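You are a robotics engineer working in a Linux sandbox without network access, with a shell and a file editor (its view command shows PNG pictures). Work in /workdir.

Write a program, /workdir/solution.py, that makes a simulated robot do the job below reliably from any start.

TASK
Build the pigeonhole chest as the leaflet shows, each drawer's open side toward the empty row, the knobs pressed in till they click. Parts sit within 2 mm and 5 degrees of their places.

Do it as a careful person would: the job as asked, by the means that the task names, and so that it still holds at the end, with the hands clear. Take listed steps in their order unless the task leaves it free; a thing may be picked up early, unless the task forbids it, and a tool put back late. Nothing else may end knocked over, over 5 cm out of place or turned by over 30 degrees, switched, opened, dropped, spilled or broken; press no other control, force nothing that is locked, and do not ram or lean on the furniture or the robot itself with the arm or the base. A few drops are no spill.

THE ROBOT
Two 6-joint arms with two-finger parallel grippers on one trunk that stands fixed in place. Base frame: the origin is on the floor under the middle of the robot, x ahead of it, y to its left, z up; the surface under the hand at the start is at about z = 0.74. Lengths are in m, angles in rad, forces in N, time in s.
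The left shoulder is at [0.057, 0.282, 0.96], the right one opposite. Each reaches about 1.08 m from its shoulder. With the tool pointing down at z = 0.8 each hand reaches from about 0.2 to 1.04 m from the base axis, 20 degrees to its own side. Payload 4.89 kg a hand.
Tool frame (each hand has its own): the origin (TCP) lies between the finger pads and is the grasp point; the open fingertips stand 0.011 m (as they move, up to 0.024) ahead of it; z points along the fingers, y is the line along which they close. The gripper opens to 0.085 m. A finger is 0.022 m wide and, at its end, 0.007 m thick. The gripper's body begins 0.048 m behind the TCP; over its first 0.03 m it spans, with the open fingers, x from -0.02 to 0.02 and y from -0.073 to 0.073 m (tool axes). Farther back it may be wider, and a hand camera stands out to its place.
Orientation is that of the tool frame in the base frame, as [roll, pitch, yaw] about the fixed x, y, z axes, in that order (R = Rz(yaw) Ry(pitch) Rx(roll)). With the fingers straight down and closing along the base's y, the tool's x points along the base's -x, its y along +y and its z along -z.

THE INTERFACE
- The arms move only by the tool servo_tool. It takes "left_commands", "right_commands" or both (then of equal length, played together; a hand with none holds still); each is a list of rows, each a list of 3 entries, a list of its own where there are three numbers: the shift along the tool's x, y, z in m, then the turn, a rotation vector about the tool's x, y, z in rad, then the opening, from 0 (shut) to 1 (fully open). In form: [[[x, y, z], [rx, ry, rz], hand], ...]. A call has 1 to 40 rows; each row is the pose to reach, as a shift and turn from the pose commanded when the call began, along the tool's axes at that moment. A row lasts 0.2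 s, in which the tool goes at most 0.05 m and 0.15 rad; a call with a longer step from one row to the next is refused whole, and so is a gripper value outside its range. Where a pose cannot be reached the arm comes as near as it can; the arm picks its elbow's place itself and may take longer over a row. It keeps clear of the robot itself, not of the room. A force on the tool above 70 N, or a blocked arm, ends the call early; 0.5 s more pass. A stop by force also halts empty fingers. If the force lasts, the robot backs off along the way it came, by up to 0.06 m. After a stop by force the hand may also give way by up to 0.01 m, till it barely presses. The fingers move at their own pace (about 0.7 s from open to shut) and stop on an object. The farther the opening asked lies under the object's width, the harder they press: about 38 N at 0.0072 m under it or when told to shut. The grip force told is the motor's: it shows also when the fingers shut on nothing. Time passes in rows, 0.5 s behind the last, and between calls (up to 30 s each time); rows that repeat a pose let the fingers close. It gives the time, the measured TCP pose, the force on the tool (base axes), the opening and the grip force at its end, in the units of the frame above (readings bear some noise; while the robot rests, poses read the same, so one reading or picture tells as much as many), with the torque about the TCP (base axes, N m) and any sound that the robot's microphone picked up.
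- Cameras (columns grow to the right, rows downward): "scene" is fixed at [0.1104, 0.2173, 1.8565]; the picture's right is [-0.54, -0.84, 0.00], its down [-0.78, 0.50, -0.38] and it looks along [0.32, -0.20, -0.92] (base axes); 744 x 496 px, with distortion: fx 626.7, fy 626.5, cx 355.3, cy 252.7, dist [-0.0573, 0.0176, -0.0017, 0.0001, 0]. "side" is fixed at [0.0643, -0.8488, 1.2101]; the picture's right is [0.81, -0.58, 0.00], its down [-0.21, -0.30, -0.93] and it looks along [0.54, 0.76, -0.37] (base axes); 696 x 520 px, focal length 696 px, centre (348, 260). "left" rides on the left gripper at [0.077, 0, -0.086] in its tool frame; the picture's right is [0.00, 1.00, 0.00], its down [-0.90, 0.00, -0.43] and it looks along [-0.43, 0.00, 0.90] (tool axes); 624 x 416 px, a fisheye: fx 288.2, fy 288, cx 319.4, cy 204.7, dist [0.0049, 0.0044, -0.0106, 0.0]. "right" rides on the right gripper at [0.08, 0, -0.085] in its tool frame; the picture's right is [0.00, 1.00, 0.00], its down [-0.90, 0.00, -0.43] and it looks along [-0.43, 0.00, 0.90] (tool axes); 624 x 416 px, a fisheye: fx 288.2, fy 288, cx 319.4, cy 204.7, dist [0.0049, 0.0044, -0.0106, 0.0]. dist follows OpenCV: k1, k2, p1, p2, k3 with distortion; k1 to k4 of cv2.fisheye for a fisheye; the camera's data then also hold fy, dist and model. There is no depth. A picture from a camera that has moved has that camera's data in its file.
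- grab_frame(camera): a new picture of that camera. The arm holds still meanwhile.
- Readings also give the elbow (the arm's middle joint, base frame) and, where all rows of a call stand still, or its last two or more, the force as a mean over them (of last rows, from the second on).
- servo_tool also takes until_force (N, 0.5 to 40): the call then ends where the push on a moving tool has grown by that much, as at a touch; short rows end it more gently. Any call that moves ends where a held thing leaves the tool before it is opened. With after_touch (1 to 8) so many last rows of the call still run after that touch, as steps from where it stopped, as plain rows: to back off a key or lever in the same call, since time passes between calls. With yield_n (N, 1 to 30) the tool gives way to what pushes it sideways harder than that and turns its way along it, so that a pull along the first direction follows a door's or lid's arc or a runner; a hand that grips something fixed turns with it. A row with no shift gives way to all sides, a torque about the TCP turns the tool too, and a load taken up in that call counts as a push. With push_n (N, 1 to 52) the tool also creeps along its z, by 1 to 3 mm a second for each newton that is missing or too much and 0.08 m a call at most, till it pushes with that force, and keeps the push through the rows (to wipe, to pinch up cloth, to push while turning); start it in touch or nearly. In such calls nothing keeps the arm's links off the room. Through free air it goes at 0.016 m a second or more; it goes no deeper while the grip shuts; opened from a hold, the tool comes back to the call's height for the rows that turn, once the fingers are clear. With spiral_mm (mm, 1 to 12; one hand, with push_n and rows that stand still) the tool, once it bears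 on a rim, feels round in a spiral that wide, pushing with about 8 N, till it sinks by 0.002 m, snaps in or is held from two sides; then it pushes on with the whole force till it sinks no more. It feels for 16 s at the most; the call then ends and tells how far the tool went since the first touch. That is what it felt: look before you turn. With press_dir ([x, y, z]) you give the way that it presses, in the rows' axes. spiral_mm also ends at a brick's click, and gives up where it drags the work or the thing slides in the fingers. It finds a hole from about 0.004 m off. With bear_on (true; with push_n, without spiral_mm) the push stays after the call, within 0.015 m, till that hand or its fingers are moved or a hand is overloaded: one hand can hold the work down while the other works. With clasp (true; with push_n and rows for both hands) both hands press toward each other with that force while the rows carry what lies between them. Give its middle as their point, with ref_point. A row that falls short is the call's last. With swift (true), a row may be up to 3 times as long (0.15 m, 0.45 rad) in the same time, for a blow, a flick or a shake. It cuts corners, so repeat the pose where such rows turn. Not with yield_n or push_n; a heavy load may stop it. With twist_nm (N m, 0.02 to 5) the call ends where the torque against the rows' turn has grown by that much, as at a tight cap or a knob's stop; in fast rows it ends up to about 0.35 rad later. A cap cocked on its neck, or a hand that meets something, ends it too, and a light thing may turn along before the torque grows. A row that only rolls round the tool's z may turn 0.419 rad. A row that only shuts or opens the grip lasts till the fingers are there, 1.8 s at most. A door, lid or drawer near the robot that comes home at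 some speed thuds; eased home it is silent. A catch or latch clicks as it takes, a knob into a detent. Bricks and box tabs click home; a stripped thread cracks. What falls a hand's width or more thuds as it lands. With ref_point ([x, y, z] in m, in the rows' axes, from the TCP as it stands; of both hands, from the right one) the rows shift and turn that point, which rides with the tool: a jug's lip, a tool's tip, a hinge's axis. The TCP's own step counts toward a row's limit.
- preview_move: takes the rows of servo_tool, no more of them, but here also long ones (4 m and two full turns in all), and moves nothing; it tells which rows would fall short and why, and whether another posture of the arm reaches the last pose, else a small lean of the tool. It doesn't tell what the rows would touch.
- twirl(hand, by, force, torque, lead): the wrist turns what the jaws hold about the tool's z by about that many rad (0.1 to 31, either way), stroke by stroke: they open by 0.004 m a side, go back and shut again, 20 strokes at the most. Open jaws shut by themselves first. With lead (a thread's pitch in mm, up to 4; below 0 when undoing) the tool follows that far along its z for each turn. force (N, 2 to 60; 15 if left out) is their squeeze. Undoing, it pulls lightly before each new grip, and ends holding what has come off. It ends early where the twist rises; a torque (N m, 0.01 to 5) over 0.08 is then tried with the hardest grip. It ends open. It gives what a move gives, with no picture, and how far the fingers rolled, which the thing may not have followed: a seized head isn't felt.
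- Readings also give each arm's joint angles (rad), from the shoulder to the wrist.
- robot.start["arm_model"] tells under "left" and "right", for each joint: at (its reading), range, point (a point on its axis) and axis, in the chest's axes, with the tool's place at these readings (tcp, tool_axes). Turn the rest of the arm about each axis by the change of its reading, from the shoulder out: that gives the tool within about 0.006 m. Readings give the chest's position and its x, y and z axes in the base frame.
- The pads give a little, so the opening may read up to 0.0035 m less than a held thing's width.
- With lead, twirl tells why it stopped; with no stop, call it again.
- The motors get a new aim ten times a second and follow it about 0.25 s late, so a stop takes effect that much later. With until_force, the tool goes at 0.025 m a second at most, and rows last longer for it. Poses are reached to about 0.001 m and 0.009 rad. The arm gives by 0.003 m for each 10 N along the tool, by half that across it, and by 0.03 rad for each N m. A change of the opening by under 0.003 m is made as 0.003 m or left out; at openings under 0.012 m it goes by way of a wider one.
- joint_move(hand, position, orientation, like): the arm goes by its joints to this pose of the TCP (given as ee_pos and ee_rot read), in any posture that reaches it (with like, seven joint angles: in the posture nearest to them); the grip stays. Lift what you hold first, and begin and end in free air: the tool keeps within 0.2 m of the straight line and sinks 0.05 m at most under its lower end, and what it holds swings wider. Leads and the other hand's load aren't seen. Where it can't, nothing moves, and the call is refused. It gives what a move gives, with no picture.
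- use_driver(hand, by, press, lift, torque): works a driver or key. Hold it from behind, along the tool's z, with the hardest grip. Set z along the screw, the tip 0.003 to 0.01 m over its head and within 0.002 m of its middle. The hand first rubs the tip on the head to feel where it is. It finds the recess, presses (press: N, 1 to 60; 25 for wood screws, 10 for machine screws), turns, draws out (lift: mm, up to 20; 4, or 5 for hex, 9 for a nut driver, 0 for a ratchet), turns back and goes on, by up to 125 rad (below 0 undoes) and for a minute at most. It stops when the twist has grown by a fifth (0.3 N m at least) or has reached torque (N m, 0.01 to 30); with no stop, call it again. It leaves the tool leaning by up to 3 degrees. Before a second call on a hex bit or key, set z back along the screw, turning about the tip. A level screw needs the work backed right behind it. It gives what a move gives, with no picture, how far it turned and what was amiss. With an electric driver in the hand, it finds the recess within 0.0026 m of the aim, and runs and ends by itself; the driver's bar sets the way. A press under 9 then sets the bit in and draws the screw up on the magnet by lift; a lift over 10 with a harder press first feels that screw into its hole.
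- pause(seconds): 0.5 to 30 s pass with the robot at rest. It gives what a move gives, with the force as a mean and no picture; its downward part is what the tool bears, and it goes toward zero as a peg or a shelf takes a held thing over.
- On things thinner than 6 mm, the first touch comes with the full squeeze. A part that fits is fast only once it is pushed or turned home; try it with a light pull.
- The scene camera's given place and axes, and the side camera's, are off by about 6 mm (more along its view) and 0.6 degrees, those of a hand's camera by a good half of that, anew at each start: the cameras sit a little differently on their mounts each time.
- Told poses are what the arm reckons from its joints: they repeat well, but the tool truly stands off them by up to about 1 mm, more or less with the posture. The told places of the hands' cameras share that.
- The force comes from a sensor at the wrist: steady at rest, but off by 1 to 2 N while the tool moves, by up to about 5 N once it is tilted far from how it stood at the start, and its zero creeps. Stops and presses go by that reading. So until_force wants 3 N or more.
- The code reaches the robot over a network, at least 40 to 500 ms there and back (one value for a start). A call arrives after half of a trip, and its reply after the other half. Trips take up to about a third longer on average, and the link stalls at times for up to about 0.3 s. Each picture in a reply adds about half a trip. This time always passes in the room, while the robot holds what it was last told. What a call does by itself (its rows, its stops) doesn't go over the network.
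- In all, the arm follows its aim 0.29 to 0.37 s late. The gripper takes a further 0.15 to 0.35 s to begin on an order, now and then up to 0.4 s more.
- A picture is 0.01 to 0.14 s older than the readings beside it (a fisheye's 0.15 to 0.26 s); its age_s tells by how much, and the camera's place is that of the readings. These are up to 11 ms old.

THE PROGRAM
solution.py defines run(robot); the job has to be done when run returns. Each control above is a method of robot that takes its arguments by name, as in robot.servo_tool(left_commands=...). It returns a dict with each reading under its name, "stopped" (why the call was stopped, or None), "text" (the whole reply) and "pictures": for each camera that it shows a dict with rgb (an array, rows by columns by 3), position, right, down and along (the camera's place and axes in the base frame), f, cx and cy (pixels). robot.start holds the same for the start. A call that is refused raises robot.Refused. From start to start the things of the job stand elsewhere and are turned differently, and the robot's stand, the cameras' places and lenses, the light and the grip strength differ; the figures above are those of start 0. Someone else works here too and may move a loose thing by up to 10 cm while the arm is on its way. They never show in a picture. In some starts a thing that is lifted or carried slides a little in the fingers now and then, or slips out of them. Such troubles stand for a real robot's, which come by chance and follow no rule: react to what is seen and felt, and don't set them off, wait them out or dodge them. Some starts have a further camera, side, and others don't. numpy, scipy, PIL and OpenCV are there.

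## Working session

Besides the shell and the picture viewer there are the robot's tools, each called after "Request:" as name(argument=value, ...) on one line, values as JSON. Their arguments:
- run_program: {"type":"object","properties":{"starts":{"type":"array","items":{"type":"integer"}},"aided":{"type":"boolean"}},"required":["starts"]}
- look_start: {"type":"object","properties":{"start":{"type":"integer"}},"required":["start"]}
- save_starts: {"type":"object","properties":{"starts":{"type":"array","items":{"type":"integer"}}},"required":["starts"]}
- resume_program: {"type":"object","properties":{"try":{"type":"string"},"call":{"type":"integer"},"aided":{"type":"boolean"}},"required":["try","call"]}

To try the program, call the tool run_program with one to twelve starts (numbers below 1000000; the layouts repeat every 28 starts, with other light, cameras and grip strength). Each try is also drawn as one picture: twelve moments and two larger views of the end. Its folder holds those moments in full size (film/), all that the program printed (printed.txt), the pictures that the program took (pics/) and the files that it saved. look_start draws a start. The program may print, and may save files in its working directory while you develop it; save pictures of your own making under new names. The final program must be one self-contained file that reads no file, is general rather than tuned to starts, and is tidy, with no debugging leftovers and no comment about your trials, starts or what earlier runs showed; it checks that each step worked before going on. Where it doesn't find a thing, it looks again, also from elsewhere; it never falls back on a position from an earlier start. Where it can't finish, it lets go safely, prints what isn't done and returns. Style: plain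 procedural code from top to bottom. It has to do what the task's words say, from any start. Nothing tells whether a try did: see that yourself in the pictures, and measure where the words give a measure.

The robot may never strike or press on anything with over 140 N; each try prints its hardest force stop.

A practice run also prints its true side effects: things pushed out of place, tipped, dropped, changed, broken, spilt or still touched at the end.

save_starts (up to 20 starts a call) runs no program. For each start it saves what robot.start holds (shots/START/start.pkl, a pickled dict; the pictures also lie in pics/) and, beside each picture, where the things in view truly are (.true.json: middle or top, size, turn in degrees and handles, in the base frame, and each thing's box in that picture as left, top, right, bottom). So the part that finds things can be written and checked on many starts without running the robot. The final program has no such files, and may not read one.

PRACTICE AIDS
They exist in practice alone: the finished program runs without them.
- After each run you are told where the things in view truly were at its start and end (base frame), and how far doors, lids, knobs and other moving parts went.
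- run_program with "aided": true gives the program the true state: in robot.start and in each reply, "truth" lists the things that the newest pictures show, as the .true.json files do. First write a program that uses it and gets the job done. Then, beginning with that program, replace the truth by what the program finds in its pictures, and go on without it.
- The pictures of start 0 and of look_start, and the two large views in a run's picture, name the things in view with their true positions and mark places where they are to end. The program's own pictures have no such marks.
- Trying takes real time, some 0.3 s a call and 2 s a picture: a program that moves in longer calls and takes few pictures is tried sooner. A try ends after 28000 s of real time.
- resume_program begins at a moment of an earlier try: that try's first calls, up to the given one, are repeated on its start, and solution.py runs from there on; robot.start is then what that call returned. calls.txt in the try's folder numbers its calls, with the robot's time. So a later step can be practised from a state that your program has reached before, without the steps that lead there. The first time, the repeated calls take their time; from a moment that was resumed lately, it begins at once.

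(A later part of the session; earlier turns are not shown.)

```bash
cd /workdir && cat src/a_head.py src/b_move.py src/c_shapes.py
```

```text
"""Builds the pigeonhole chest: shelves, uprights, edge strips, drawers, knobs."""
from functools import lru_cache
from itertools import product

import cv2
import numpy as np
from scipy.ndimage import gaussian_filter1d, minimum_filter1d
from scipy.optimize import least_squares
from scipy.spatial import ConvexHull
from scipy.spatial.transform import Rotation

TABLE = 0.74
UP = np.array([0.0, 0.0, 1.0])
HANDS = ("left", "right")
SHOULDER = {"left": np.array([0.06, 0.42, 0.96]), "right": np.array([0.06, -0.42, 0.96])}
FULL_OPENING = 0.085

state = {}


class GiveUp(Exception):
    """The job cannot go on."""


class Mishap(Exception):
    """A step went wrong, and can be tried again after a new look."""


class Rethink(Exception):
    """A close look calls for another plan."""


# ---------------------------------------------------------------- poses (4 x 4 matrices)

def turn(vector):
    return Rotation.from_rotvec(vector).as_matrix()


def pose(place=(0, 0, 0), vector=(0, 0, 0)):
    T = np.eye(4)
    T[:3, :3], T[:3, 3] = turn(vector), place
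    return T


def flat(x, y, z, yaw=0.0):
    return pose((x, y, z), (0, 0, yaw))


def inv(T):
    return np.linalg.inv(T)


def carry(T, points):
    return np.asarray(points, float) @ T[:3, :3].T + T[:3, 3]


def twist(T):
    """The six numbers that pose() makes T of."""
    return np.r_[T[:3, 3], Rotation.from_matrix(T[:3, :3]).as_rotvec()]


def yaw_of(T):
    """The turn about the vertical, told by the y axis, which suits a leaning hand as well."""
    return np.arctan2(-T[0, 1], T[1, 1])


def wrap(angle):
    return (angle + np.pi) % (2 * np.pi) - np.pi


def gap(A, B):
    """The level distance between two poses."""
    return np.linalg.norm(A[:2, 3] - B[:2, 3])


def level_frame(T):
    return flat(*T[:3, 3], yaw_of(T))


def raised(T, dz):
    return pose((0, 0, dz)) @ T


def half_turns(T):
    return [T, T @ flat(0, 0, 0, np.pi)]


def tool(place, yaw, lean=0.0):
    """A hand pointing down, its camera looking toward yaw; a lean above 0 swings the fingers that way."""
    return pose(place, (0, 0, yaw)) @ pose(vector=(0, np.pi - lean, 0))


# ---------------------------------------------------------------- moving

def take_readings(reply):
    state["read"] = reply
    state["heard"] += reply["text"].partition("heard:")[2].partition("\n")[0]
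    return reply


def reading(hand, name):
    return np.array(state["read"][hand + "_" + name], float)


def measured(hand):
    T = pose(reading(hand, "ee_pos"))
    T[:3, :3] = Rotation.from_euler("xyz", reading(hand, "ee_rot")).as_matrix()
    return T


def heading(hand, place):
    """The direction of the arm's plane when the wrist stands over a place."""
    dx, dy = place[:2] - SHOULDER[hand][:2]
    side = np.arcsin(min(0.133 / np.hypot(dx, dy), 1.0))
    return np.arctan2(dy, dx) + (side if hand == "left" else -side)


def wrist_of(T):
    return T[:3, 3] - 0.242 * T[:3, 2]


def wrist_turn(hand, T):
    """About how far the last joint stands from the middle of its range."""
    return wrap(yaw_of(T) - heading(hand, wrist_of(T)))


def first_wrist_joint(hand, T):
    a = heading(hand, wrist_of(T))
    across = np.array([-np.sin(a), np.cos(a), 0.0])
    axis = np.cross(T[:3, 2], across)
    return wrist_of(T) - 0.1 * axis / np.linalg.norm(axis) + across * (0.133 if hand == "left" else -0.133)


def slack(hand, T):
    """How much reach the arm has left at a pose, in m."""
    return 0.817 - np.linalg.norm(first_wrist_joint(hand, T) - SHOULDER[hand])


def reachable(hand, T):
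    """Whether the arm is neither stretched out nor folded up at a pose, nor its last joint at an end."""
    unfolded = np.linalg.norm((first_wrist_joint(hand, T) - SHOULDER[hand])[:2]) > 0.17
    return unfolded and slack(hand, T) > 0.012 and abs(wrist_turn(hand, T)) < 2.85


def arm_balls(hand, T):
    """Balls along the arm when the tool is at a pose: the middle and the radius of each."""
    shoulder, joint, a = SHOULDER[hand], first_wrist_joint(hand, T), heading(hand, wrist_of(T))
    inward = 0.135 * np.array([np.sin(a), -np.cos(a), 0.0]) * (1 if hand == "left" else -1)
    span = np.linalg.norm(joint - shoulder)
    bend = np.arccos(min((0.425 ** 2 - 0.392 ** 2 + span ** 2) / (2 * 0.425 * span), 1.0))
    elbow = shoulder + turn(bend * np.array([np.sin(a), -np.cos(a), 0.0])) @ (joint - shoulder) * 0.425 / span
    chain = [shoulder, shoulder + inward, elbow + inward, elbow, joint, joint + inward, wrist_of(T)]
    chain += list(carry(T, [(0, 0, -0.1), (0.08, 0, -0.1), (0, 0, -0.07), (0, 0, 0.01)]))
    balls = np.c_[chain, (0.08, 0.085, 0.075, 0.07, 0.06, 0.06, 0.06, 0.055, 0.035, 0.07, 0.03)]
    return np.linspace(balls[:-1], balls[1:], 7).reshape(-1, 4)


def apart(hand, T, other):
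    """How far an arm at a pose stays from the other arm's balls."""
    own = arm_balls(hand, T)
    return (np.linalg.norm(own[:, None, :3] - other[:, :3], axis=2) - own[:, 3:] - other[:, 3]).min()


def within_reach(hand, T):
    """The pose, drawn toward the shoulder or pushed away from it as far as it has to be."""
    for _ in range(6):
        a = heading(hand, wrist_of(T))
        ahead = np.array([np.cos(a), np.sin(a), 0.0])
        near = (first_wrist_joint(hand, T) - SHOULDER[hand]) @ ahead
        T = pose(ahead * (max(0.16 - near, 0) - max(0.015 - slack(hand, T), 0))) @ T
    return T


def leaned_to_reach(hand, T):
    """The pose, leaned outward about the grasp point as far as it has to be."""
    a = heading(hand, T[:3, 3])
    for _ in range(30):
        if slack(hand, T) > 0.011:
            break
        T = T.copy()
        T[:3, :3] = turn(0.02 * np.array([np.sin(a), -np.cos(a), 0.0])) @ T[:3, :3]
    return T


def line(hand, A, B, step=0.04):
    """Poses from A to B, turning the way round that the last joint allows."""
    yaws = [heading(hand, wrist_of(T)) + wrist_turn(hand, T) for T in (A, B)]
    if gap(A, B) < 0.02 and abs(wrap(yaws[1] - yaws[0])) < 0.3:
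        yaws[1] = yaws[0] + wrap(yaws[1] - yaws[0])
    rest = [turn((0, 0, -yaw)) @ T[:3, :3] for yaw, T in zip(yaws, (A, B))]
    swing = Rotation.from_matrix(rest[0].T @ rest[1]).as_rotvec()
    angle = np.hypot(yaws[1] - yaws[0], np.linalg.norm(swing))
    count = int(max(np.linalg.norm(B[:3, 3] - A[:3, 3]) / step, angle / min(0.11, 10 * step))) + 1
    poses = []
    for t in np.arange(1, count + 1) / count:
        T = pose(A[:3, 3] + t * (B[:3, 3] - A[:3, 3]), (0, 0, yaws[0] + t * (yaws[1] - yaws[0])))
        T[:3, :3] = T[:3, :3] @ rest[0] @ turn(t * swing)
        poses.append(T)
    return poses


def play(hand, poses, **options):
    """Sends poses as rows. Returns why the arm stopped early, or None."""
    for first in range(0, len(poses), 40):
        back = inv(state["aim"][hand])
        part = poses[first:first + 40]
        rows = [twist(back @ T) for T in part]
        rows = [[row[:3].tolist(), row[3:].tolist(), state["grip"][hand] / FULL_OPENING] for row in rows]
        reply = take_readings(state["robot"].servo_tool(**{hand + "_commands": rows}, **options))
        now = measured(hand)
        off = np.abs(twist(inv(now) @ part[-1]))
        free = np.linalg.norm(reading(hand, "wrist_force")) < 2.0
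        drifted = free and (off[:3].max() > 0.0015 or off[3:].max() > 0.012)
        state["aim"][hand] = now if reply["stopped"] or drifted or "push_n" in options or "out of reach" in reply["text"] else part[-1]
        if reply["stopped"] or ("out of reach" in reply["text"] and off[:3].max() > 0.004):
            return reply["stopped"] or "out of reach"
    return None


def move(hand, *goals, step=0.04, rest=0, **options):
    """Straight lines through the goals, then so many rows at rest."""
    poses, last = [], state["aim"][hand]
    for goal in goals:
        goal = leaned_to_reach(hand, goal)
        poses += line(hand, last, goal, step)
        last = goal
    return play(hand, poses + [last] * rest, **options)


def set_grip(hand, width):
    """Asks for an opening, waits for the fingers and returns the opening they have."""
    state["grip"][hand] = float(np.clip(width, 0.0, FULL_OPENING))
    play(hand, [state["aim"][hand]] * 3)
    return float(reading(hand, "grip_width"))


def fingertip(width):
    """How far the fingertips stand ahead of the grasp point at an opening."""
    return np.sqrt(0.0572 ** 2 - (width / 2 - 0.0062) ** 2) - 0.0328


# ---------------------------------------------------------------- shapes (given in mm, kept in m)

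def box(x, y, z):
    """Low and high corner; a single number is a half width."""
    return np.array([a if isinstance(a, tuple) else (-a, a) for a in (x, y, z)], float).T / 1000


def edge(a, b, spacing=3.0):
    """Points along an edge, each with the edge's direction."""
    a, b = np.array(a, float), np.array(b, float)
    length = np.linalg.norm(b - a)
    count = max(int(length / spacing), 1)
    t = (np.arange(count)[:, None] + 1) / (count + 1)
    return np.hstack([(a + t * (b - a)) / 1000, np.tile((b - a) / length, (count, 1))])


def frame(x, y, z, spacing=3.0):
    corners = [(-x, -y, z), (x, -y, z), (x, y, z), (-x, y, z)]
    return [edge(corners[k - 1], corners[k], spacing) for k in range(4)]


def posts(x, y, low, high, spacing=5.0):
    return [edge((i * x, j * y, low), (i * x, j * y, high), spacing) for i in (-1, 1) for j in (-1, 1)]


def ring(x, y, z, radius, count=12):
    a = np.arange(count) * 2 * np.pi / count
    points = np.c_[x + radius * np.cos(a), y + radius * np.sin(a), z + 0 * a] / 1000
    return np.c_[points, np.sin(a), -np.cos(a), 0 * a]


def depth_in(boxes, points):
    """How deep points lie in the nearest box; below 0 outside."""
    q = np.abs(points[:, None] - boxes.mean(1)) - (boxes[:, 1] - boxes[:, 0]) / 2
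    return -(np.linalg.norm(np.maximum(q, 0), axis=2) + np.minimum(q.max(2), 0)).min(1)


def case_shape():
    boxes = [box(108, 99, (0, 6)), box(108, (86, 99), (0, 76)), box((95, 108), 99, (0, 76))]
    boxes += [box(x, (81, 86), (0, 76)) for x in (27.5, (34.5, 108), (-108, -34.5))]
    boxes += [box((90, 95), y, (0, 76)) for y in (24.5, (31.5, 99), (-99, -31.5))]
    boxes += [box((x - 3, x + 3), (87, 93), (76, 85)) for x in (-75, 75)]
    edges = frame(108, 99, 76, 4.0) + posts(108, 99, 0, 76)
    for s in (-1, 1):
        edges += [edge((a, s * 81, 76), (b, s * 81, 76), 4.0) for a, b in ((-90, -34.5), (-27.5, 27.5), (34.5, 90))]
        edges += [edge((s * 90, a, 76), (s * 90, b, 76), 4.0) for a, b in ((-81, -31.5), (-24.5, 24.5), (31.5, 81))]
    for side in (-3.5, 3.5):
        edges += posts(31 + side, 81, 30, 76, 8.0) + posts(90, 28 + side, 30, 76, 8.0)
    return boxes + [-b[::-1] * (1, 1, -1) for b in boxes], edges


def board_shape(half, slot, slot_z):
    solid_z = (0, 35) if slot_z[0] else (35, 70)
    spans = ((-half, -slot - 3.5), (3.5 - slot, slot - 3.5), (slot + 3.5, half))
    boxes = [box(half, 3, solid_z)] + [box(x, 3, (0, 70)) for x in spans]
    edges = []
    for a, b in spans if slot_z[0] else [(-half, half)]:
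        edges += [e + ((a + b) / 2000, 0, 0, 0, 0, 0) for e in frame((b - a) / 2, 3, 70, 2.0)]
    for a, b in [(-half, half)] if slot_z[0] else spans:
        edges += [edge((a, y, 0), (b, y, 0), 3.0) for y in (-3, 3)]
    return boxes, edges + posts(half, 3, 0, 70) + posts(slot - 3.5, 3, *slot_z) + posts(slot + 3.5, 3, *slot_z)


def strip_shape():
    edges = frame(108, 9, 10) + frame(108, 9, 0, 6.0) + [ring(x, 0, 10, 3.6) for x in (-75, 75)]
    return [box(108, 9, (0, 10))], edges


def edgewise_shape():
    """A strip that stands on its edge."""
    return [box(108, 5, (0, 18))], frame(108, 5, 18) + frame(108, 5, 0, 6.0)


def drawer_shape():
    edges = frame(27.5, 24.5, 70) + frame(27.5, 24.5, 62) + posts(27.5, 24.5, 2, 70) + [ring(0, 0, 70, 4.2)]
    return [box(27.5, 24.5, (0, 70))], edges


def lying_shape(half_width, height):
    """A drawer that lies with its front toward x."""
    plate = [edge((27, half_width, height), (27, -half_width, height))] + posts(27, half_width, 2, height)[2:]
    return [box(35, half_width, (0, height))], frame(35, half_width, height) + posts(35, half_width, 2, height) + plate


def overturned_shape():
    """A drawer that stands on its front."""
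    return [box(24.5, 27.5, (0, 70))], frame(24.5, 27.5, 70) + frame(24.5, 27.5, 8) + posts(24.5, 27.5, 2, 70)


def block_shape():
    holes = [ring(x, y, 14, 4.5) for x in (-48, 0, 48) for y in (-24, 24)]
    return [box(75, 45, (0, 14))], frame(75, 45, 14) + holes


def rack_shape():
    return [box(55, 85, (0, 25))], [edge((-55, y, 25), (55, y, 25)) for y in (-85, 85)]


def easel_shape():
    """The leaflet on its stand: the origin is the middle of its foot, and it leans back along x."""
    boxes = [box((k * 15.7, 192), 213, (0, k * 25.2 + 25.2)) for k in range(10)]
    sides = [edge((-1, y, 2), (156, y, 254), 10) for y in (-210, 210)]
    return boxes, [edge((-1, 210, 2), (-1, -210, 2), 6)] + sides


KNOB_PROFILE = np.array([(-7, 0), (-7, 7), (-4, 10), (4, 10), (9, 5), (15, 7), (15, 4), (22, 4), (22, 0)]) / 1000


def knob_shape():
    """The origin is the middle of the head; x points to the peg. The edges are its outline from above."""
    corners = [(1000 * u, -1000 * r, 0) for u, r in KNOB_PROFILE[1:-1]]
    corners += [(u, -r, 0) for u, r, _ in corners[::-1]]
    boxes = [box((-7, 4), 7, 7), box((4, 15), 4, 4), box((15, 22), 2.8, 2.8)]
    return boxes, [edge(corners[k - 1], corners[k], 1.5) for k in range(len(corners))]


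def headstand_shape():
    """A knob that stands on its head."""
    rims = [ring(0, 0, z, radius, 4 * radius) for z, radius in ((11, 10), (22, 7), (29, 4))]
    return [box(7, 7, (0, 11)), box(4.9, 4.9, (11, 22)), box(2.8, 2.8, (22, 29))], rims


def finish(boxes, edges):
    """A shape. Its mark, by which it is searched for, are the level edges as high as the first one."""
    edges = np.vstack(edges)
    mark = edges[(np.abs(edges[:, 2] - edges[0, 2]) < 1e-6) & (edges[:, 5] == 0)]
    return {"boxes": np.array([np.sort(b, axis=0) for b in boxes]), "edges": edges, "mark": mark}


SHAPES = {
    "case": finish(*case_shape()),
    "shelf": finish(*board_shape(94, 31, (35, 70))),
    "upright": finish(*board_shape(85, 28, (0, 35))),
    "strip": finish(*strip_shape()),
    "strip on its edge": finish(*edgewise_shape()),
    "drawer": finish(*drawer_shape()),
    "drawer on its back": finish(*lying_shape(27.5, 49)),
    "drawer on its side": finish(*lying_shape(24.5, 55)),
    "drawer on its front": finish(*overturned_shape()),
    "knob": finish(*knob_shape()),
    "knob on its head": finish(*headstand_shape()),
    "block": finish(*block_shape()),
    "rack": finish(*rack_shape()),
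    "easel": finish(*easel_shape()),
}


def gripper_boxes(width):
    """The gripper at an opening, in the tool frame."""
    g, tip = 500 * width, 1000 * fingertip(width)
    knuckle = 62 + 11 * width / FULL_OPENING
    side = [box(11, (g, g + 8), (tip - 6, tip)), box(11, (g, g + 13), (tip - 44, tip - 6)),
            box(14, (g, g + 31), (tip - 56, tip - 44)), box(20, (g / 2 + 4, g + 20), (tip - 66, tip - 46)),
            box(15, (g / 2 + 4, (g + 31 + knuckle) / 2), (tip - 72, tip - 56)),
            box(20, (g / 4 + 4, knuckle), (-100, tip - 72))]
    body = [box(20, 38, (-100, -63)), box(38, 38, (-160, -90)),
            box((60, 97), 22, (-118, -80)), box((-58, -30), 22, (-110, -78))]
    return np.array(side + [np.sort(b * (1, -1, 1), axis=0) for b in side] + body)
```

```bash
cd /workdir && cat src/d_see.py
```

```text
# ---------------------------------------------------------------- pictures

REDNESS = np.float32([1, -1.6, 0.6])    # of the logarithms of red, green and blue; wood has more than the table


def camera_pose(picture):
    T = pose(picture["position"])
    T[:3, :3] = Rotation.from_matrix(np.array([picture[a] for a in ("right", "down", "along")]).T).as_matrix()
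    return T


def make_view(hand, picture, grippers):
    rgb = np.asarray(picture["rgb"], np.float32)
    logs = np.log(cv2.GaussianBlur(rgb, (0, 0), 0.8) + 4)
    told = camera_pose(picture)
    view = dict(picture, hand=hand, grippers=grippers, told=told, tool=told @ inv(state["mount"][hand]),
                light=(rgb / 255) ** 1.6, logs=logs, red=logs @ REDNESS)
    red, seen, _ = from_above(view, view["red"], TABLE, told[:3, 3], 0.3, 0.005)
    return dict(view, table_red=np.percentile(red[seen > 0], 15) if seen.any() else 0.0)


def eye(view):
    return view["told"] @ state["mount_error"][view["hand"]]


def pixels(view, points):
    """Where points, given in the camera's frame, show in the fisheye picture."""
    r = np.hypot(points[..., 0], points[..., 1]) + 1e-12
    t = np.arctan2(r, points[..., 2])
    scale = t * np.polyval(np.r_[view["dist"][::-1], 1.0], np.minimum(t, 1.2) ** 2) / r
    return np.stack([view["cx"] + view["f"] * points[..., 0] * scale,
                     view["cy"] + view["fy"] * points[..., 1] * scale], -1)


def in_picture(view, uv, margin=4):
    rows, columns = view["red"].shape
    round_part = np.hypot(uv[..., 0] - view["cx"], uv[..., 1] - view["cy"]) < 1.03 * view["f"] - margin
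    return round_part & (uv > margin).all(-1) & (uv < (columns - margin, rows - margin)).all(-1)


def sample(image, uv):
    uv = uv.astype(np.float32)
    return cv2.remap(image, uv[..., 0], uv[..., 1], cv2.INTER_LINEAR, borderMode=cv2.BORDER_REPLICATE)


def hidden(source, points, boxes, grow):
    """Which points a box hides from the source."""
    ray = (points - source)[:, None]
    ray = np.where(np.abs(ray) < 1e-9, 1e-9, ray)
    a, b = (boxes[:, 0] - grow - source) / ray, (boxes[:, 1] + grow - source) / ray
    enter, leave = np.minimum(a, b).max(2), np.maximum(a, b).min(2)
    return ((enter < leave) & (enter < 1) & (enter > 0)).any(1)


def unhidden(view, points, things):
    """Which points (base frame) none of the things hides from the camera."""
    seen = np.ones(len(points), bool)
    for one in things:
        back = inv(one["pose"])
        seen[seen] = ~hidden((back @ eye(view))[:3, 3], carry(back, points[seen]), SHAPES[one["kind"]]["boxes"], -2e-4)
    return seen


def in_sight(view, points, things):
    """Which points (base frame) the picture shows, with the grippers and the things in the way."""
    seen = in_picture(view, pixels(view, carry(inv(eye(view)), points)))
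    for hand, (T, opening) in view["grippers"].items():
        boxes = gripper_boxes(opening)[:-2 if hand == view["hand"] else None]
        seen[seen] = ~hidden((inv(T) @ eye(view))[:3, 3], carry(inv(T), points[seen]), boxes, (0.0015, 0.0005, 0.0015))
    return seen & unhidden(view, points, things)


# ---------------------------------------------------------------- fitting shapes to the edges in pictures

def knob_edges(source):
    """The outline of a knob as seen from a point in its own frame and, from near by, its rims too."""
    across, side = np.hypot(*source[1:]), np.arctan2(source[2], source[1])
    edges = []
    for (u, r), (u2, r2) in zip(KNOB_PROFILE[1:-1], KNOB_PROFILE[2:]):
        if r != 0.005 and (u, r) != (0.015, 0.004):
            edges.append(ring(0, 0, 1000 * u, 1000 * r, int(3600 * r))[:, [2, 0, 1, 5, 3, 4]])
        grazing = (r + (r2 - r) * (source[0] - u) / (u2 - u)) / across if u2 > u else 1.0
        for a in side + np.arccos(grazing) * np.array([-1, 1]) if abs(grazing) < 1 else ():
            ends = [1000 * np.array([x, y * np.cos(a), y * np.sin(a)]) for x, y in ((u, r), (u2, r2))]
            edges.append(edge(*ends, 1.2))
    edges = np.vstack(edges)
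    back = source - edges[:, :3]
    back /= np.linalg.norm(back, axis=1, keepdims=True)
    behind = 0.025 if np.linalg.norm(source) > 0.21 else 0.0
    path = edges[:, None, :3] + np.arange(-behind, 0.025, 0.0005)[:, None] * back[:, None]
    radius = np.interp(path[..., 0], *KNOB_PROFILE.T, left=0, right=0)
    return edges[(np.hypot(path[..., 1], path[..., 2]) > radius - 0.00015).all(1)]


def outline(view, parts, others, whole=False):
    """The edge points of some parts that a picture shows (or would show whole), in the frame of the first part."""
    edges = []
    for part in parts:
        own, T = SHAPES[part["kind"]]["edges"], inv(parts[0]["pose"]) @ part["pose"]
        if part["kind"] == "knob":
            own = knob_edges((inv(part["pose"]) @ eye(view))[:3, 3])
        edges.append(np.hstack([carry(T, own[:, :3]), own[:, 3:] @ T[:3, :3].T]))
    edges = np.vstack(edges)
    points = carry(parts[0]["pose"], edges[:, :3])
    return edges[unhidden(view, points, parts) if whole else in_sight(view, points, parts + others)]


def crossings(view, edges, T, reach):
    """For edge points posed in the camera's frame: pixels, normals, and the contrast along each normal."""
    uv = pixels(view, carry(T, edges[:, :3]))
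    along = pixels(view, carry(T, edges[:, :3] + 1e-4 * edges[:, 3:])) - uv
    along /= np.linalg.norm(along, axis=1, keepdims=True) + 1e-12
    normal = along[:, ::-1] * (-1, 1)
    steps = np.arange(-4 * reach - 3, 4 * reach + 4) / 4
    centre = uv[:, None] + steps[:, None] * normal[:, None]
    light = sum(sample(view["light"], centre + k * along[:, None]) for k in (-1, 0, 1)) / 3
    level = gaussian_filter1d(light.sum(2), 20, axis=1, mode="nearest")[:, 3:-3]
    return uv, normal, np.linalg.norm(light[:, 6:] - light[:, :-6], axis=2) / (level + 0.05) ** 0.6


def nearest_edge(contrast, reach):
    """How many pixels off the best edge lies on each normal, and how far to trust it."""
    steps = np.arange(-4 * reach, 4 * reach + 1) / 4
    peaks = np.pad((contrast[:, 1:-1] >= contrast[:, :-2]) & (contrast[:, 1:-1] > contrast[:, 2:]), ((0, 0), (1, 1)))
    merit = peaks * contrast / (contrast + 0.15) * np.exp(-(steps / reach) ** 2)
    best = merit.argmax(1)
    top = contrast[np.arange(len(best)), best] * (merit.max(1) > 0)
    mass = np.maximum(contrast - 0.7 * top[:, None], 0) * (np.abs(steps - steps[best, None]) < 1.3)
    return mass @ steps / (mass.sum(1) + 1e-9), np.clip((top - 0.025) / 0.08, 0, 1)


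def slopes(view, edges, posed, x, normal):
    """How many pixels each edge point moves along its normal for each of the unknowns."""
    shifted = [pixels(view, carry(posed(x + 1e-5 * e, view), edges[:, :3])) for e in np.eye(len(x) + 1)[:, 1:]]
    return np.stack([((uv - shifted[0]) * normal).sum(1) / 1e-5 for uv in shifted[1:]], 1)


def sweep(sights, posed, x, spans):
    """The unknowns, among all within the spans, that lay the most edge points on edges."""
    rates = [slopes(v, e, posed, x, crossings(v, e, posed(x, v), 1)[1]) for v, e in sights]
    pace = 1.3 / (np.sqrt((np.vstack(rates) ** 2).mean(0)) + 1e-9)
    axes = [np.linspace(-s, s, 2 * min(int(np.ceil(s / p)), 14) + 1) for s, p in zip(spans, pace)]
    trials = np.stack(np.meshgrid(*axes), -1).reshape(-1, len(x))
    votes = np.zeros(len(trials))
    for (view, edges), rate in zip(sights, rates):
        reach = int(min((np.abs(rate) @ spans).max(), 60)) + 2
        contrast = crossings(view, edges, posed(x, view), reach)[2]
        merit = gaussian_filter1d(contrast / (contrast + 0.1), 2, axis=1)
        for row, r in zip(merit, rate):
            votes += row[np.clip(4 * (trials @ r + reach) + 0.5, 0, 8 * reach).astype(int)]
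    votes *= 1 - 0.02 * ((trials / (spans + 1e-9)) ** 2).sum(1)
    return x + trials[votes.argmax()]


def polish(sights, posed, x, spread, reaches=(4, 3, 2, 2)):
    """Refines the unknowns. Also returns the share of the edge points that then lie on an edge."""
    for reach in reaches:
        rates, offs, trusts = [], [], []
        for view, edges in sights:
            _, normal, contrast = crossings(view, edges, posed(x, view), reach)
            off, trust = nearest_edge(contrast, reach)
            rates, offs, trusts = rates + [slopes(view, edges, posed, x, normal)], offs + [off], trusts + [trust]
        rate, off, trust = np.vstack(rates), np.concatenate(offs), np.concatenate(trusts)
        step = np.zeros(len(x))
        for scale in np.geomspace(reach, reach / 5, 6):
            weight = trust / (1 + ((off - rate @ step) / scale) ** 2)
            step = np.linalg.solve(rate.T * weight @ rate + np.diag(spread ** -2.0),
                                   rate.T * weight @ off - x / spread ** 2)
        x = x + step
    on_edge = np.minimum(2 * trust, 1) * (np.abs(off - rate @ step) < 0.8)
    return x, float(np.mean(np.minimum(on_edge, np.minimum(np.roll(on_edge, 1), np.roll(on_edge, 2)))))


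def fit(views, parts, others, spans, spread):
    """The first part's pose that suits the pictures, and how well. Spans and spread go by its own axes."""
    T, quality = parts[0]["pose"], 0.0
    spans, spread = np.array(spans, float), np.array(spread, float)
    sights = [(view, outline(view, parts, others)) for view in views]
    sights = [(view, edges) for view, edges in sights if len(edges) > 12]
    if not sights:
        return T, quality

    def posed(x, view):
        return inv(eye(view)) @ T @ pose(x[:3], x[3:])

    x = sweep(sights, posed, np.zeros(6), spans) if spans.any() else np.zeros(6)
    x, quality = polish(sights, posed, x, spread)
    return T @ pose(x[:3], x[3:]), quality


# ---------------------------------------------------------------- searching the table

LYING = ("drawer on its back", "drawer on its side")
TIPPED = {"drawer on its back": "drawer", "drawer on its side": "drawer", "drawer on its front": "drawer on its back"}
STANDING = ("strip on its edge", "knob on its head")
SEAT = {"shelf": 0.006, "upright": 0.006, "knob": 0.01}    # how high a part's origin lies over what it rests on
TOPS = {"case": TABLE + 0.076, "rack": TABLE + 0.025, "block": TABLE + 0.014}
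KNOB_RESTS = ((0.01, 0.0), (0.0107, 0.267))    # height and dip
RESTING = (0.01, 0.01, 0.0003, 0.002, 0.002, 0.1)
RACK_SLOTS = [pose((0, y, 0.006)) for y in (-0.06, -0.02, 0.02, 0.06)]


def from_above(view, image, height, centre, half, cell):
    """A picture laid out on a level plane: rows go along x, columns along y. Also where it is valid."""
    xs, ys = (c + np.arange(-half, half + cell / 2, cell) for c in centre[:2])
    points = np.stack(np.broadcast_arrays(xs[:, None], ys[None], height), -1)
    uv = pixels(view, carry(inv(eye(view)), points))
    few = points[::4, ::4]
    seen = in_sight(view, few.reshape(-1, 3), []).reshape(few.shape[:2]).astype(np.uint8)
    seen = cv2.resize(cv2.erode(seen, np.ones((3, 3))), points.shape[1::-1], interpolation=cv2.INTER_NEAREST)
    return sample(image, uv), seen.astype(np.float32), points


def edge_field(logs):
    """Edge strength by twice the direction across the edge (two channels), and the rise in redness (two more)."""
    gx, gy = (cv2.Sobel(logs, cv2.CV_32F, k, 1 - k) / 8 for k in (0, 1))
    xx, yy, xy = (gx * gx).sum(2), (gy * gy).sum(2), (gx * gy).sum(2)
    rise = np.dstack([gx @ REDNESS, gy @ REDNESS])
    return np.dstack([np.dstack([xx - yy, 2 * xy]) / (xx + yy + 0.003)[..., None],
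                      rise / (np.linalg.norm(rise, axis=2, keepdims=True) + 0.02)])


def stencil(edges, yaw, cell):
    """Level edge points, which have the wood to their left, as a kernel for edge_field."""
    points = carry(flat(0, 0, 0, yaw), edges[:, :3])[:, :2] / cell
    size = int(np.abs(points).max()) + 4
    a = np.arctan2(edges[:, 4], edges[:, 3]) + yaw + np.pi / 2
    kernel = np.zeros((2 * size + 1, 2 * size + 1, 4), np.float32)
    np.add.at(kernel, tuple(np.round(points + size).astype(int).T),
              np.c_[np.cos(2 * a), np.sin(2 * a), np.cos(a), np.sin(a)])
    return cv2.GaussianBlur(kernel, (0, 0), 0.8) / len(edges)


def sightings(view, kind, base, centre, half, count):
    """The level poses at which a shape's mark shows best in a picture, the best first."""
    edges = SHAPES[kind]["mark"]
    size = np.linalg.norm(edges[:, :2], axis=1).max()
    cell = np.clip(size / 25, 0.0015, 0.003)
    widest = np.pi if kind in ("knob",) + LYING else {"easel": 0.4, "knob on its head": 0.1}.get(kind, np.pi / 2)
    yaws = np.arange(-widest, widest, 2 * cell / size)
    logs, seen, points = from_above(view, view["logs"], base + edges[0, 2], centre, half + size, cell)
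    field = edge_field(logs) * seen[..., None]
    scores = []
    for yaw in yaws:
        kernel = stencil(edges, yaw, cell)
        scores.append(sum(cv2.filter2D(field[..., k], -1, kernel[..., k], borderType=cv2.BORDER_CONSTANT)
                          for k in range(2 if kind == "case" or base > TABLE + 0.012 else 4)))
    which, score = np.argmax(scores, 0), np.max(scores, 0)
    score[np.abs(points[..., :2] - centre[:2]).max(2) > half] = 0
    rows, columns = np.nonzero((score == cv2.dilate(score, np.ones((9, 9)))) & (score > 0.08))
    order = np.argsort(-score[rows, columns])[:count]
    return [flat(*points[r, c, :2], base, yaws[which[r, c]]) for r, c in zip(rows[order], columns[order])]


def colours(view, points):
    return sample(view["logs"], pixels(view, carry(inv(eye(view)), points))[None])[0]


def redness(view, points, others):
    """How much redder than the table those points are that show."""
    shown = in_sight(view, points, others)
    return np.median(colours(view, points)[shown] @ REDNESS) - view["table_red"] if shown.any() else 0.0


def behind(source, points, surface):
    """Where the rays through points meet a level surface."""
    return source + (points - source) * (surface + 0.001 - source[2]) / (points[:, 2:] - source[2])


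def thing(kind, T):
    return {"kind": kind, "pose": T}


def name(one):
    """What a thing is, however it lies."""
    return one["kind"].split()[0]


def support(one):
    """The height of the surface that a part rests on: the table, or a thing that it has fallen onto."""
    return min(TABLE, *TOPS.values(), key=lambda z: abs(z + SEAT.get(one["kind"], 0) - one["pose"][2, 3]))


def distance_to(things, points):
    """How far each point lies from the footprints of the things."""
    least = np.full(len(points), 1.0)
    for one in things:
        corners = carry(inv(level_frame(one["pose"])) @ one["pose"], SHAPES[one["kind"]]["boxes"].reshape(-1, 3))
        footprint = np.array([[np.r_[corners.min(0)[:2], -1], np.r_[corners.max(0)[:2], 1]]])
        least = np.minimum(least, -depth_in(footprint, carry(inv(level_frame(one["pose"])), points)))
    return least


def overlap(one, others):
    """How far the middle line of a thing reaches into the others."""
    ends = SHAPES[one["kind"]]["boxes"][:, :, 0]
    points = carry(one["pose"], np.outer(np.linspace(ends.min(), ends.max(), 9), (1, 0, 0)))
    tops = [carry(other["pose"], SHAPES[other["kind"]]["edges"][:, :3])[:, 2].max() for other in others]
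    return -distance_to([other for other, top in zip(others, tops) if top > support(one) + 0.003], points).min()


def has_colour(view, one, others):
    """Whether a thing has the red or the pale wood where it should."""
    kind, top = one["kind"], SHAPES[one["kind"]]["mark"][:, :3]
    if kind in LYING:
        front, back = (redness(view, carry(one["pose"], top * (0.02, 0.8, 1) + (x, 0, 0)), others) for x in (0.031, -0.033))
        return front > max(0.11, back + 0.03)
    least, most = {"drawer": (0.11, 1), "strip": (0.13, 1), "strip on its edge": (0.13, 1),
                   "drawer on its front": (0.02, 0.13), "knob on its head": (0.0, 0.16)}.get(kind, (-1, 1))
    return least < redness(view, carry(one["pose"], top * (0.7, 0.5, 1)), others) < most


def pallor(logs, surface):
    """What sets pale wood apart: from the table more red, which may be overexposed; from other wood more blue."""
    return logs @ (REDNESS + 0.06) + 0.06 * (logs[:, 0] > np.log(255)) if surface == TABLE else logs[:, 2] / 4


def likeness(view, knob, others):
    """How well a patch of pale wood on a bare surface fills a knob's outline, and no more than that."""
    T, source, surface = knob["pose"], eye(view)[:3, 3], support(knob)
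    ray = T[:3, 3] - source
    axes = np.linalg.svd(ray[None])[2][1:]
    grid = np.array(list(product(np.arange(-0.03, 0.03, 0.002), repeat=2)))
    outside = np.min([np.linalg.norm(grid - u * axes @ T[:3, 0], axis=1) - r
                      for u, r in ((0.001, 0.0095), (0.012, 0.0058), (0.0185, 0.004))], axis=0)
    points = T[:3, 3] + grid @ axes
    inner, outer = points[outside < -0.0015], points[np.abs(outside - 0.0045) < 0.0015]
    shows = in_sight(view, inner, others)
    bare = [in_sight(view, behind(source, p, surface), others) for p in (inner, outer)]
    if shows.sum() < 20 or bare[1].sum() < 15:
        return 0.0
    inner, outer = inner[shows], outer[bare[1]]
    wood, ground = (pallor(colours(view, p), surface) for p in (inner, outer))
    step = np.median(wood) - np.median(ground)
    divide = np.median(ground) + 0.45 * step
    plausible = redness(view, inner, []) < 0.16 and (surface > TABLE or redness(view, outer, []) < 0.09)
    seen = min(shows.mean() / 0.8, 1) * min(0.6 + 0.6 * bare[0].mean(), 1) * min(0.5 + bare[1].mean(), 1)
    return plausible * seen * (wood > divide).mean() * (ground < divide).mean() * np.clip(step / 0.04 - 0.5, 0, 1)


def settle(views, one, others, span=0.004):
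    """Fits a thing that is at rest."""
    kind, T = one["kind"], one["pose"]
    size = np.linalg.norm(SHAPES[kind]["mark"][:, :2], axis=1).max()
    spans = (span, 0.04 if kind == "easel" else span, 0, 0, 0, min(span / size, 0.3))
    spread = RESTING
    starts = [T, T @ flat(0, 0, 0, np.pi / 2)] if kind in ("drawer", "drawer on its front") else [T]
    if kind == "knob":
        spread = (0.01, 0.01, 0.0005, 0.001, 0.008, 0.2)
        starts = [flat(*T[:2, 3], support(one) + z, yaw_of(T)) @ pose(vector=(0, dip, 0)) for z, dip in KNOB_RESTS]
    T, quality = max((fit(views, [thing(kind, S)], others, spans, spread) for S in starts), key=lambda f: f[1])
    if kind == "knob":
        T, quality = fit(views, [thing(kind, T)], others, np.zeros(6), spread)
    return dict(thing(kind, T), quality=quality)


def judge(view, one, others, span=0.004):
    """A thing fitted to one picture, with its merit: how well it fits, less if much of it is hidden."""
    seen = settle([view], one, others, span)
    showing = len(outline(view, [seen], others)) / len(outline(view, [seen], [], whole=True))
    if one["kind"] == "knob":
        merit = likeness(view, seen, others) * min(0.6 + 0.6 * seen["quality"], 1)
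    else:
        merit = seen["quality"] * min(showing / 0.7, 1) * has_colour(view, seen, others)
    return dict(seen, showing=showing, merit=merit * (0.9 if one["kind"] in LYING else 0.75 if one["kind"] in TIPPED else 1))


def distinct(found):
    """The surest of the finds that overlap, the surest first."""
    kept = []
    for one in sorted(found, key=lambda f: -f["merit"]):
        if one["merit"] > 0.35 and overlap(one, kept) < -0.002:
            kept.append(one)
    return kept


def search(views, kind, others, centre=None, half=0.24, count=12, surface=TABLE):
    """The things of a kind that the pictures show on a surface, around a place or under the cameras."""
    base = surface + SEAT.get(kind, 0)
    return distinct([judge(view, thing(kind, T), others) for view in views
                     for T in sightings(view, kind, base, eye(view)[:3, 3] if centre is None else centre, half, count)
                     if overlap(thing(kind, T), others) < 0.008])
```

```bash
cd /workdir && cat src/e_scene.py
```

```text
# ---------------------------------------------------------------- what is known of the room

def chest():
    """The case, and the parts that are in it."""
    return [thing("case", state["case"])] + [thing(kind, state["case"] @ T) for kind, T in state["built"]]


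def around(but=None):
    """All that is known to be beside the chest."""
    return [one for one in state["fixed"] + state["loose"] if one is not but]


def forget(one):
    state["loose"] = [other for other in state["loose"] if other is not one]


@lru_cache(maxsize=200)
def gripper_points(millimetres):
    points = []
    for low, high in gripper_boxes(millimetres / 1000):
        axes = [np.linspace(a, b, int((b - a) / 0.006) + 2) for a, b in zip(low, high)]
        grid = np.stack(np.meshgrid(*axes), -1).reshape(-1, 3)
        points.append(grid[(np.isclose(grid, low) | np.isclose(grid, high)).sum(1) > 1])
    return np.vstack(points)


def room(T, width, things):
    """How far the gripper at a pose and an opening stays from the things, up to 0.05."""
    points, least = carry(T, gripper_points(round(1000 * width))), 0.05
    for one in things:
        shape, own = SHAPES[one["kind"]], carry(inv(one["pose"]), points)
        corners = shape["boxes"].reshape(-1, 3)
        near = own[depth_in(np.array([[corners.min(0), corners.max(0)]]), own) > -least]
        if len(near):
            edges = carry(inv(T) @ one["pose"], shape["edges"][:, :3])
            least = min(least, -depth_in(shape["boxes"], near).max(), -depth_in(gripper_boxes(width), edges).max())
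    return least


def lowest(T, width):
    return carry(T, gripper_points(round(1000 * width)))[:, 2].min()


# ---------------------------------------------------------------- getting about and looking

SAFE_HEIGHT = 0.925
PARK = {"left": tool((0.42, 0.57, 1.08), 0.3), "right": tool((0.42, -0.57, 1.08), -0.3)}
PARKED = {hand: arm_balls(hand, PARK[hand]) for hand in HANDS}


def other_hand(hand):
    return HANDS[hand == "left"]


def passes(hand, T, things):
    """Whether an arm that holds a knob at a pose stays well clear of the table and the things."""
    balls, width = arm_balls(hand, T)[:49], state["load"]["width"]
    free = min((-depth_in(SHAPES[one["kind"]]["boxes"], carry(inv(one["pose"]), balls[:, :3])) - balls[:, 3]).min()
               for one in things)
    return free > 0.02 and lowest(T, width) > TABLE + 0.05 and room(T, width, things) > 0.035


def kept_low(hand, way):
    """The poses, lowered toward what lies under them: a knob that falls from low down does not bounce far."""
    things, drops = chest() + around(), np.zeros(len(way))
    for k, T in enumerate(way):
        while passes(hand, raised(T, -drops[k] - 0.02), things):
            drops[k] += 0.02
    return [raised(T, -drop) for T, drop in zip(way, minimum_filter1d(drops, 3))]


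def route(hand, goal):
    """Poses that lead to a goal over everything on the table and round the easel."""
    start = state["aim"][hand]
    if np.abs(twist(inv(start) @ goal)[3:]).max() < 0.1 and gap(start, goal) < 0.012:
        return [goal]
    ends = [within_reach(hand, raised(T, max(SAFE_HEIGHT - T[2, 3], 0))) for T in (start, goal)]
    for easel in [one for one in state["fixed"] if one["kind"] == "easel"]:
        if min(room(T, FULL_OPENING, [easel]) for T in line(hand, *ends)) < 0.03:
            front = easel["pose"][0, 3] - 0.05
            ends[1:1] = [pose((min(front - T[0, 3], 0), 0, 0)) @ T for T in ends]
    way = [ends[0]] + [within_reach(hand, T) for A, B in zip(ends, ends[1:]) for T in line(hand, A, B)]
    if state["load"] and state["load"]["hand"] == hand and state["to do"][0][0] == "knob":
        way = kept_low(hand, way)
    return way + [goal]


def fly(hand, goal):
    """Goes to a pose unless the other arm is in the way. Returns why it did not get there, or None."""
    way, other = route(hand, goal), arm_balls(other_hand(hand), state["aim"][other_hand(hand)])
    if min(apart(hand, T, other) for T in way) < min(0.015, apart(hand, state["aim"][hand], other) - 0.005):
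        note("NO WAY", hand, twist(state["aim"][hand]), twist(goal))
        return "the other arm is in the way"
    return move(hand, *way, rest=2)


def park(hand):
    return fly(hand, PARK[hand]) if gap(state["aim"][hand], PARK[hand]) > 0.02 else None


def travel(hand, goal):
    """Parks the other hand and goes to a pose. Returns why it did not get there, or None."""
    if park(other_hand(hand)):
        park(hand)
        park(other_hand(hand))
    return fly(hand, goal)


def look(hand):
    picture = state["robot"].grab_frame(camera=hand)["pictures"][hand]
    return make_view(hand, picture, {h: (measured(h), float(reading(h, "grip_width"))) for h in HANDS})


def look_at(hand, place, height, yaw=None, lean=0.0):
    """A picture from so high over a place, which then shows above the fingers."""
    place = np.array(place[:3], float)
    T = tool((0, 0, 0), heading(hand, place) if yaw is None else yaw, lean)
    ray = T[:3, :3] @ (-np.sin(0.19), 0, np.cos(0.19))
    T[:3, 3] = place + ray * height / ray[2] - T[:3, :3] @ state["mount"][hand][:3, 3]
    T = within_reach(hand, T)
    while room(T, state["grip"][hand], state["fixed"]) < 0.02 or lowest(T, state["grip"][hand]) < 0.85:
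        T = within_reach(hand, raised(T, 0.01))
    travel(hand, T)
    return look(hand)


def nearer_hand(place):
    return "left" if place[1] > 0 else "right"


def levelled(T, like=None):
    """A pose flat on the table; of the two half turns, the one nearer to another pose."""
    yaw = yaw_of(T) if like is None else yaw_of(like) + wrap(2 * (yaw_of(T) - yaw_of(like))) / 2
    return flat(T[0, 3], T[1, 3], TABLE, yaw)


LOOSELY = (0.02, 0.02, 0.01, 0.03, 0.03, 0.05)


def spot_case(view, guess):
    """The case as one picture shows it, even through a camera that sits askew, and how sure that is."""
    T, _ = fit([view], [thing("case", guess)], [], (0.016, 0.016, 0.012, 0, 0, 0), LOOSELY)
    return fit([view], [thing("case", T)], [], np.zeros(6), LOOSELY)


def quarter_turns(poses):
    return [T @ flat(0, 0, 0, yaw) for T in poses for yaw in (0, np.pi / 2)]


def calibrate(hand):
    """Finds the case, and from four pictures of it how the camera really sits on the hand."""
    for centre in ((0.62, 0.0), (0.52, 0.1), (0.72, -0.1), (0.62, 0.0)):
        view = look_at(hand, (*centre, TABLE), 0.5, 0.0, -0.2)
        spots = [spot_case(view, T) for T in quarter_turns(sightings(view, "case", TABLE, centre, 0.25, 4))]
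        case, quality = max(spots + [(None, 0.0)], key=lambda spot: spot[1])
        if quality < 0.5:
            continue
        case = levelled(case)
        views = [look_at(hand, raised(case, 0.076)[:3, 3], height, heading(hand, case[:3, 3]) + yaw, lean)
                 for yaw, lean, height in ((0, 0.2, 0.28), (1.5, 0, 0.22), (0, -0.4, 0.23), (-1.5, 0, 0.22))]
        spots = [spot_case(view, case) for view in views]
        if min(quality for _, quality in spots) < 0.5:
            continue
        corners = np.array([(x, y, 0.076) for x in (-0.1, 0.1) for y in (-0.1, 0.1)])
        seen = [carry(inv(eye(view)) @ T, corners) for view, (T, _) in zip(views, spots)]
        spread = np.array([0.006] * 3 + [0.01] * 3 + [0.02, 0.02, 0.05])

        def posed(x, view):
            return inv(view["told"] @ pose(x[:3], x[3:6])) @ case @ flat(x[6], x[7], 0, x[8])

        def misses(x):
            return np.r_[np.ravel([carry(posed(x, view), corners) for view in views] - np.array(seen)) / 5e-4, x / spread]

        x = least_squares(misses, np.zeros(9), x_scale=spread, loss="soft_l1").x
        if np.abs(misses(x)[:-9]).max() > 6:
            continue
        state["mount_error"][hand] = pose(x[:3], x[3:6])
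        state["case"] = case @ flat(x[6], x[7], 0, x[8])
        x, _ = polish([(view, outline(view, chest(), [])) for view in views], posed, x, spread, (3, 2, 2))
        state["mount_error"][hand] = pose(x[:3], x[3:6])
        return views
    raise GiveUp("the case was not found")


CLOSELY = (0.005, 0.005, 0.001, 0.003, 0.003, 0.03)


def see_case(view, in_the_way=()):
    """The case's pose as this very picture has it, or None if it is no longer near where it was."""
    T, quality = fit([view], chest(), around() + list(in_the_way), (0.004, 0.004, 0, 0, 0, 0.03), CLOSELY)
    note("case", quality, twist(inv(state["case"]) @ T))
    return T if quality > 0.42 else None


def find_case(hand):
    """Looks at the case from above and finds it anew if it has been moved. Returns the picture and the case in it."""
    last = state["case"]
    for yaw, height in ((0, 0.24), (1.2, 0.3), (-1.2, 0.36)):
        view = look_at(hand, raised(last, 0.076)[:3, 3], height, heading(hand, last[:3, 3]) + yaw)
        fits = [fit([view], chest(), around(), (0.004, 0.004, 0, 0, 0, 0.03), CLOSELY)]
        for T in quarter_turns(sightings(view, "case", TABLE, last[:3, 3], 0.15, 5)) if fits[0][1] < 0.65 else ():
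            state["case"] = levelled(T, last)
            fits.append(fit([view], chest(), [], (0.006, 0.006, 0, 0, 0, 0.03), CLOSELY))
        T, quality = max(fits, key=lambda f: f[1])
        note("find case", quality, twist(inv(last) @ T))
        state["case"] = levelled(T) if quality > 0.5 else last
        if quality > 0.5:
            return view, T
    raise GiveUp("the case was lost from sight")


def find_boards(views):
    """The block, the rack beside it and the boards that stand in the rack, if the pictures show them."""
    best = (0.45, [])
    for block, side, view in product(search(views, "block", chest() + around(), count=2)[:1], (0, np.pi), views):
        rack = levelled(block["pose"]) @ flat(0, 0, 0, side) @ pose((0, 0.16, 0))
        boards = [thing(kind, rack @ T) for kind, T in zip(("shelf", "shelf", "upright", "upright"), RACK_SLOTS)]
        T, quality = fit([view], boards, chest() + [block], (0.015, 0.015, 0, 0, 0, 0.03), RESTING)
        quality *= min(len(outline(view, boards, chest())) / len(outline(view, boards, [], whole=True)) / 0.7, 1)
        if quality > best[0] and gap(eye(view), rack) < 0.3:
            shift = T @ inv(boards[0]["pose"])
            best = (quality, [block, thing("rack", rack)] + [thing(one["kind"], shift @ one["pose"]) for one in boards])
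    return best[1]


def find_table(views):
    """The edges of the table top, as half planes."""
    bare = False
    for view in views:
        red, seen, points = from_above(view, view["red"], TABLE, (0.6, 0.0), 0.75, 0.005)
        near = np.linalg.norm(points[..., :2] - eye(view)[:2, 3], axis=2) < 0.35
        bare = bare | (near & (seen > 0) & (np.abs(cv2.medianBlur(red, 3) - view["table_red"]) < 0.04))
    _, labels = cv2.connectedComponents(cv2.medianBlur(bare.astype(np.uint8), 7))
    sizes = np.bincount(labels.ravel())[1:]
    return ConvexHull(points[np.isin(labels, 1 + np.nonzero(sizes > 0.1 * sizes.max())[0])][:, :2]).equations


def inside_table(points):
    """How far points lie within the edges of the table."""
    return -(points[:, :2] @ state["table"][:, :2].T + state["table"][:, 2]).max(1)


def overview(hand, yaw=0.0):
    """Four pictures that cover a hand's half of the table."""
    (x, y), side = state["case"][:2, 3], 1 if hand == "left" else -1
    return [look_at(hand, (x + dx, y / 2 + side * dy, TABLE), height, side * yaw, -0.2)
            for dx, dy, height in ((-0.13, 0.08, 0.36), (-0.1, 0.36, 0.38), (0.14, 0.38, 0.38), (0.14, 0.13, 0.32))]


NUMBER = {"shelf": 2, "upright": 2, "strip": 2, "drawer": 6, "knob": 6}
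BOARDS, SCATTERED = ("shelf", "upright"), ("drawer", "strip", "knob")


def of_kind(kind):
    return [one for one in state["loose"] if name(one) == kind]


def take_stock(views, kinds=SCATTERED, fallen=True):
    """Brings the list of loose parts up to date with new pictures."""
    for kind in kinds:
        others = chest() + [one for one in around() if name(one) != kind]
        found = search(views, kind, others, count={"strip": 5, "knob": 25}.get(kind, 12))
        for shape in [shape for shape in TIPPED if fallen and shape.startswith(kind)]:
            found += search(views, shape, others, count=6)
        if kind in BOARDS:
            found = [judge(view, thing(kind, state["fixed"][-1]["pose"] @ T), others) for view in views for T in RACK_SLOTS]
        for one in of_kind(kind):
            again = [judge(view, one, chest() + around(one)) for view in views if gap(eye(view), one["pose"]) < 0.24]
            found += [seen for seen in again if seen["showing"] > 0.7] or [one]
            forget(one)
        wanted = NUMBER[kind] - sum(built == kind for built, _ in state["built"])
        if wanted: note("stock", kind, wanted, *["%.2f%s(%.0f,%.0f)" % (f["merit"], f["kind"][13:], *1000 * f["pose"][:2, 3]) for f in distinct(found)[:wanted + 2]])
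        state["loose"] += distinct(found)[:wanted]


def survey():
    """Looks the table over with both hands and notes all that is on it."""
    views = []
    for hand in HANDS[::-1]:
        views += calibrate(hand)[:1] + overview(hand)
    state["table"] = find_table(views)
    easels = search(views, "easel", chest(), state["case"][:3, 3] + (0.2, 0, 0), 0.2, 2)
    easels = [settle(views, one, chest()) for one in easels]
    state["fixed"] = sorted(easels, key=lambda one: -one["quality"])[:1]
    for yaw in (1.2, -1.2, 0.0):
        found = find_boards(views)
        if found:
            state["fixed"] += found[:2]
            state["loose"] += found[2:]
            return take_stock(views, fallen=False)
        views = overview("left", yaw) + overview("right", yaw)
    raise GiveUp("the boards were not found")


def look_again(kind, place, turn_number):
    """New pictures, from other sides each time: of a place, and of the whole table if no such part is sure."""
    yaw = (0.0, 1.2, -1.2, 0.6, -0.6)[turn_number % 5]
    hand = nearer_hand(state["case"][:3, 3] if place is None else place)
    kinds = [kind] + [other for other in SCATTERED if other != kind]
    views = [find_case(hand)[0]]
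    if place is not None:
        views += [look_at(hand, place, 0.28, heading(hand, place) + yaw + more) for more in (-0.7, 0.7)]
    take_stock(views, kinds)
    if turn_number % 3 == 2 or all(one.get("merit", 1) < 0.55 for one in of_kind(kind)):
        take_stock(overview("left", yaw) + overview("right", yaw), kinds)


def openness(view, drawer):
    """How much the side of a drawer that faces the camera looks hollow: dark between two bright wall edges."""
    y = 0.0245 * np.sign((inv(drawer["pose"]) @ eye(view))[1, 3])

    def brightness(xs, zs):
        points = carry(drawer["pose"], [(x / 1000, y, z / 1000) for x in xs for z in zs])
        return colours(view, points).mean(1)[in_sight(view, points, chest() + around(drawer))]

    walls, middle = brightness((-25, 25), range(34, 55, 2)), brightness(range(-20, 21, 4), range(44, 57, 2))
    if len(walls) < 8 or len(middle) < 30:
        return None
    return np.median(walls) - np.median(middle) + brightness(range(-25, 26, 2), range(34, 57, 2)).std()


def face_drawer(drawer):
    """Looks at a drawer's sides and turns its pose so that the open one is toward its -y."""
    hand, scores = nearer_hand(drawer["pose"][:3, 3]), {}
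    place = raised(drawer["pose"], 0.05)[:3, 3]
    ahead = heading(hand, place)
    for side in sorted((1, -1), key=lambda s: abs(wrap(yaw_of(drawer["pose"]) + s * np.pi / 2 - ahead))):
        facing = wrap(yaw_of(drawer["pose"]) + side * np.pi / 2 - ahead)
        outward = abs(facing) < 2.0
        view = look_at(hand, place, 0.16, ahead + facing + np.pi * (not outward), 0.5 if outward else -0.9)
        seen = settle([view], drawer, chest() + around(drawer), 0.006)
        if seen["quality"] < 0.5 or abs(wrap(yaw_of(seen["pose"]) - yaw_of(drawer["pose"]))) > 0.5:
            raise Mishap("the drawer is not as it was seen before")
        drawer["pose"] = seen["pose"]
        score = openness(view, drawer)
        note("openness", side, outward, seen["quality"], score)
        scores[side] = 0.45 if score is None else score
        if abs(scores[side] - 0.45) > 0.2:
            break
    if sum(side * (score - 0.45) for side, score in scores.items()) < 0:
        drawer["pose"] = drawer["pose"] @ flat(0, 0, 0, np.pi)
    drawer["faced"] = True
```

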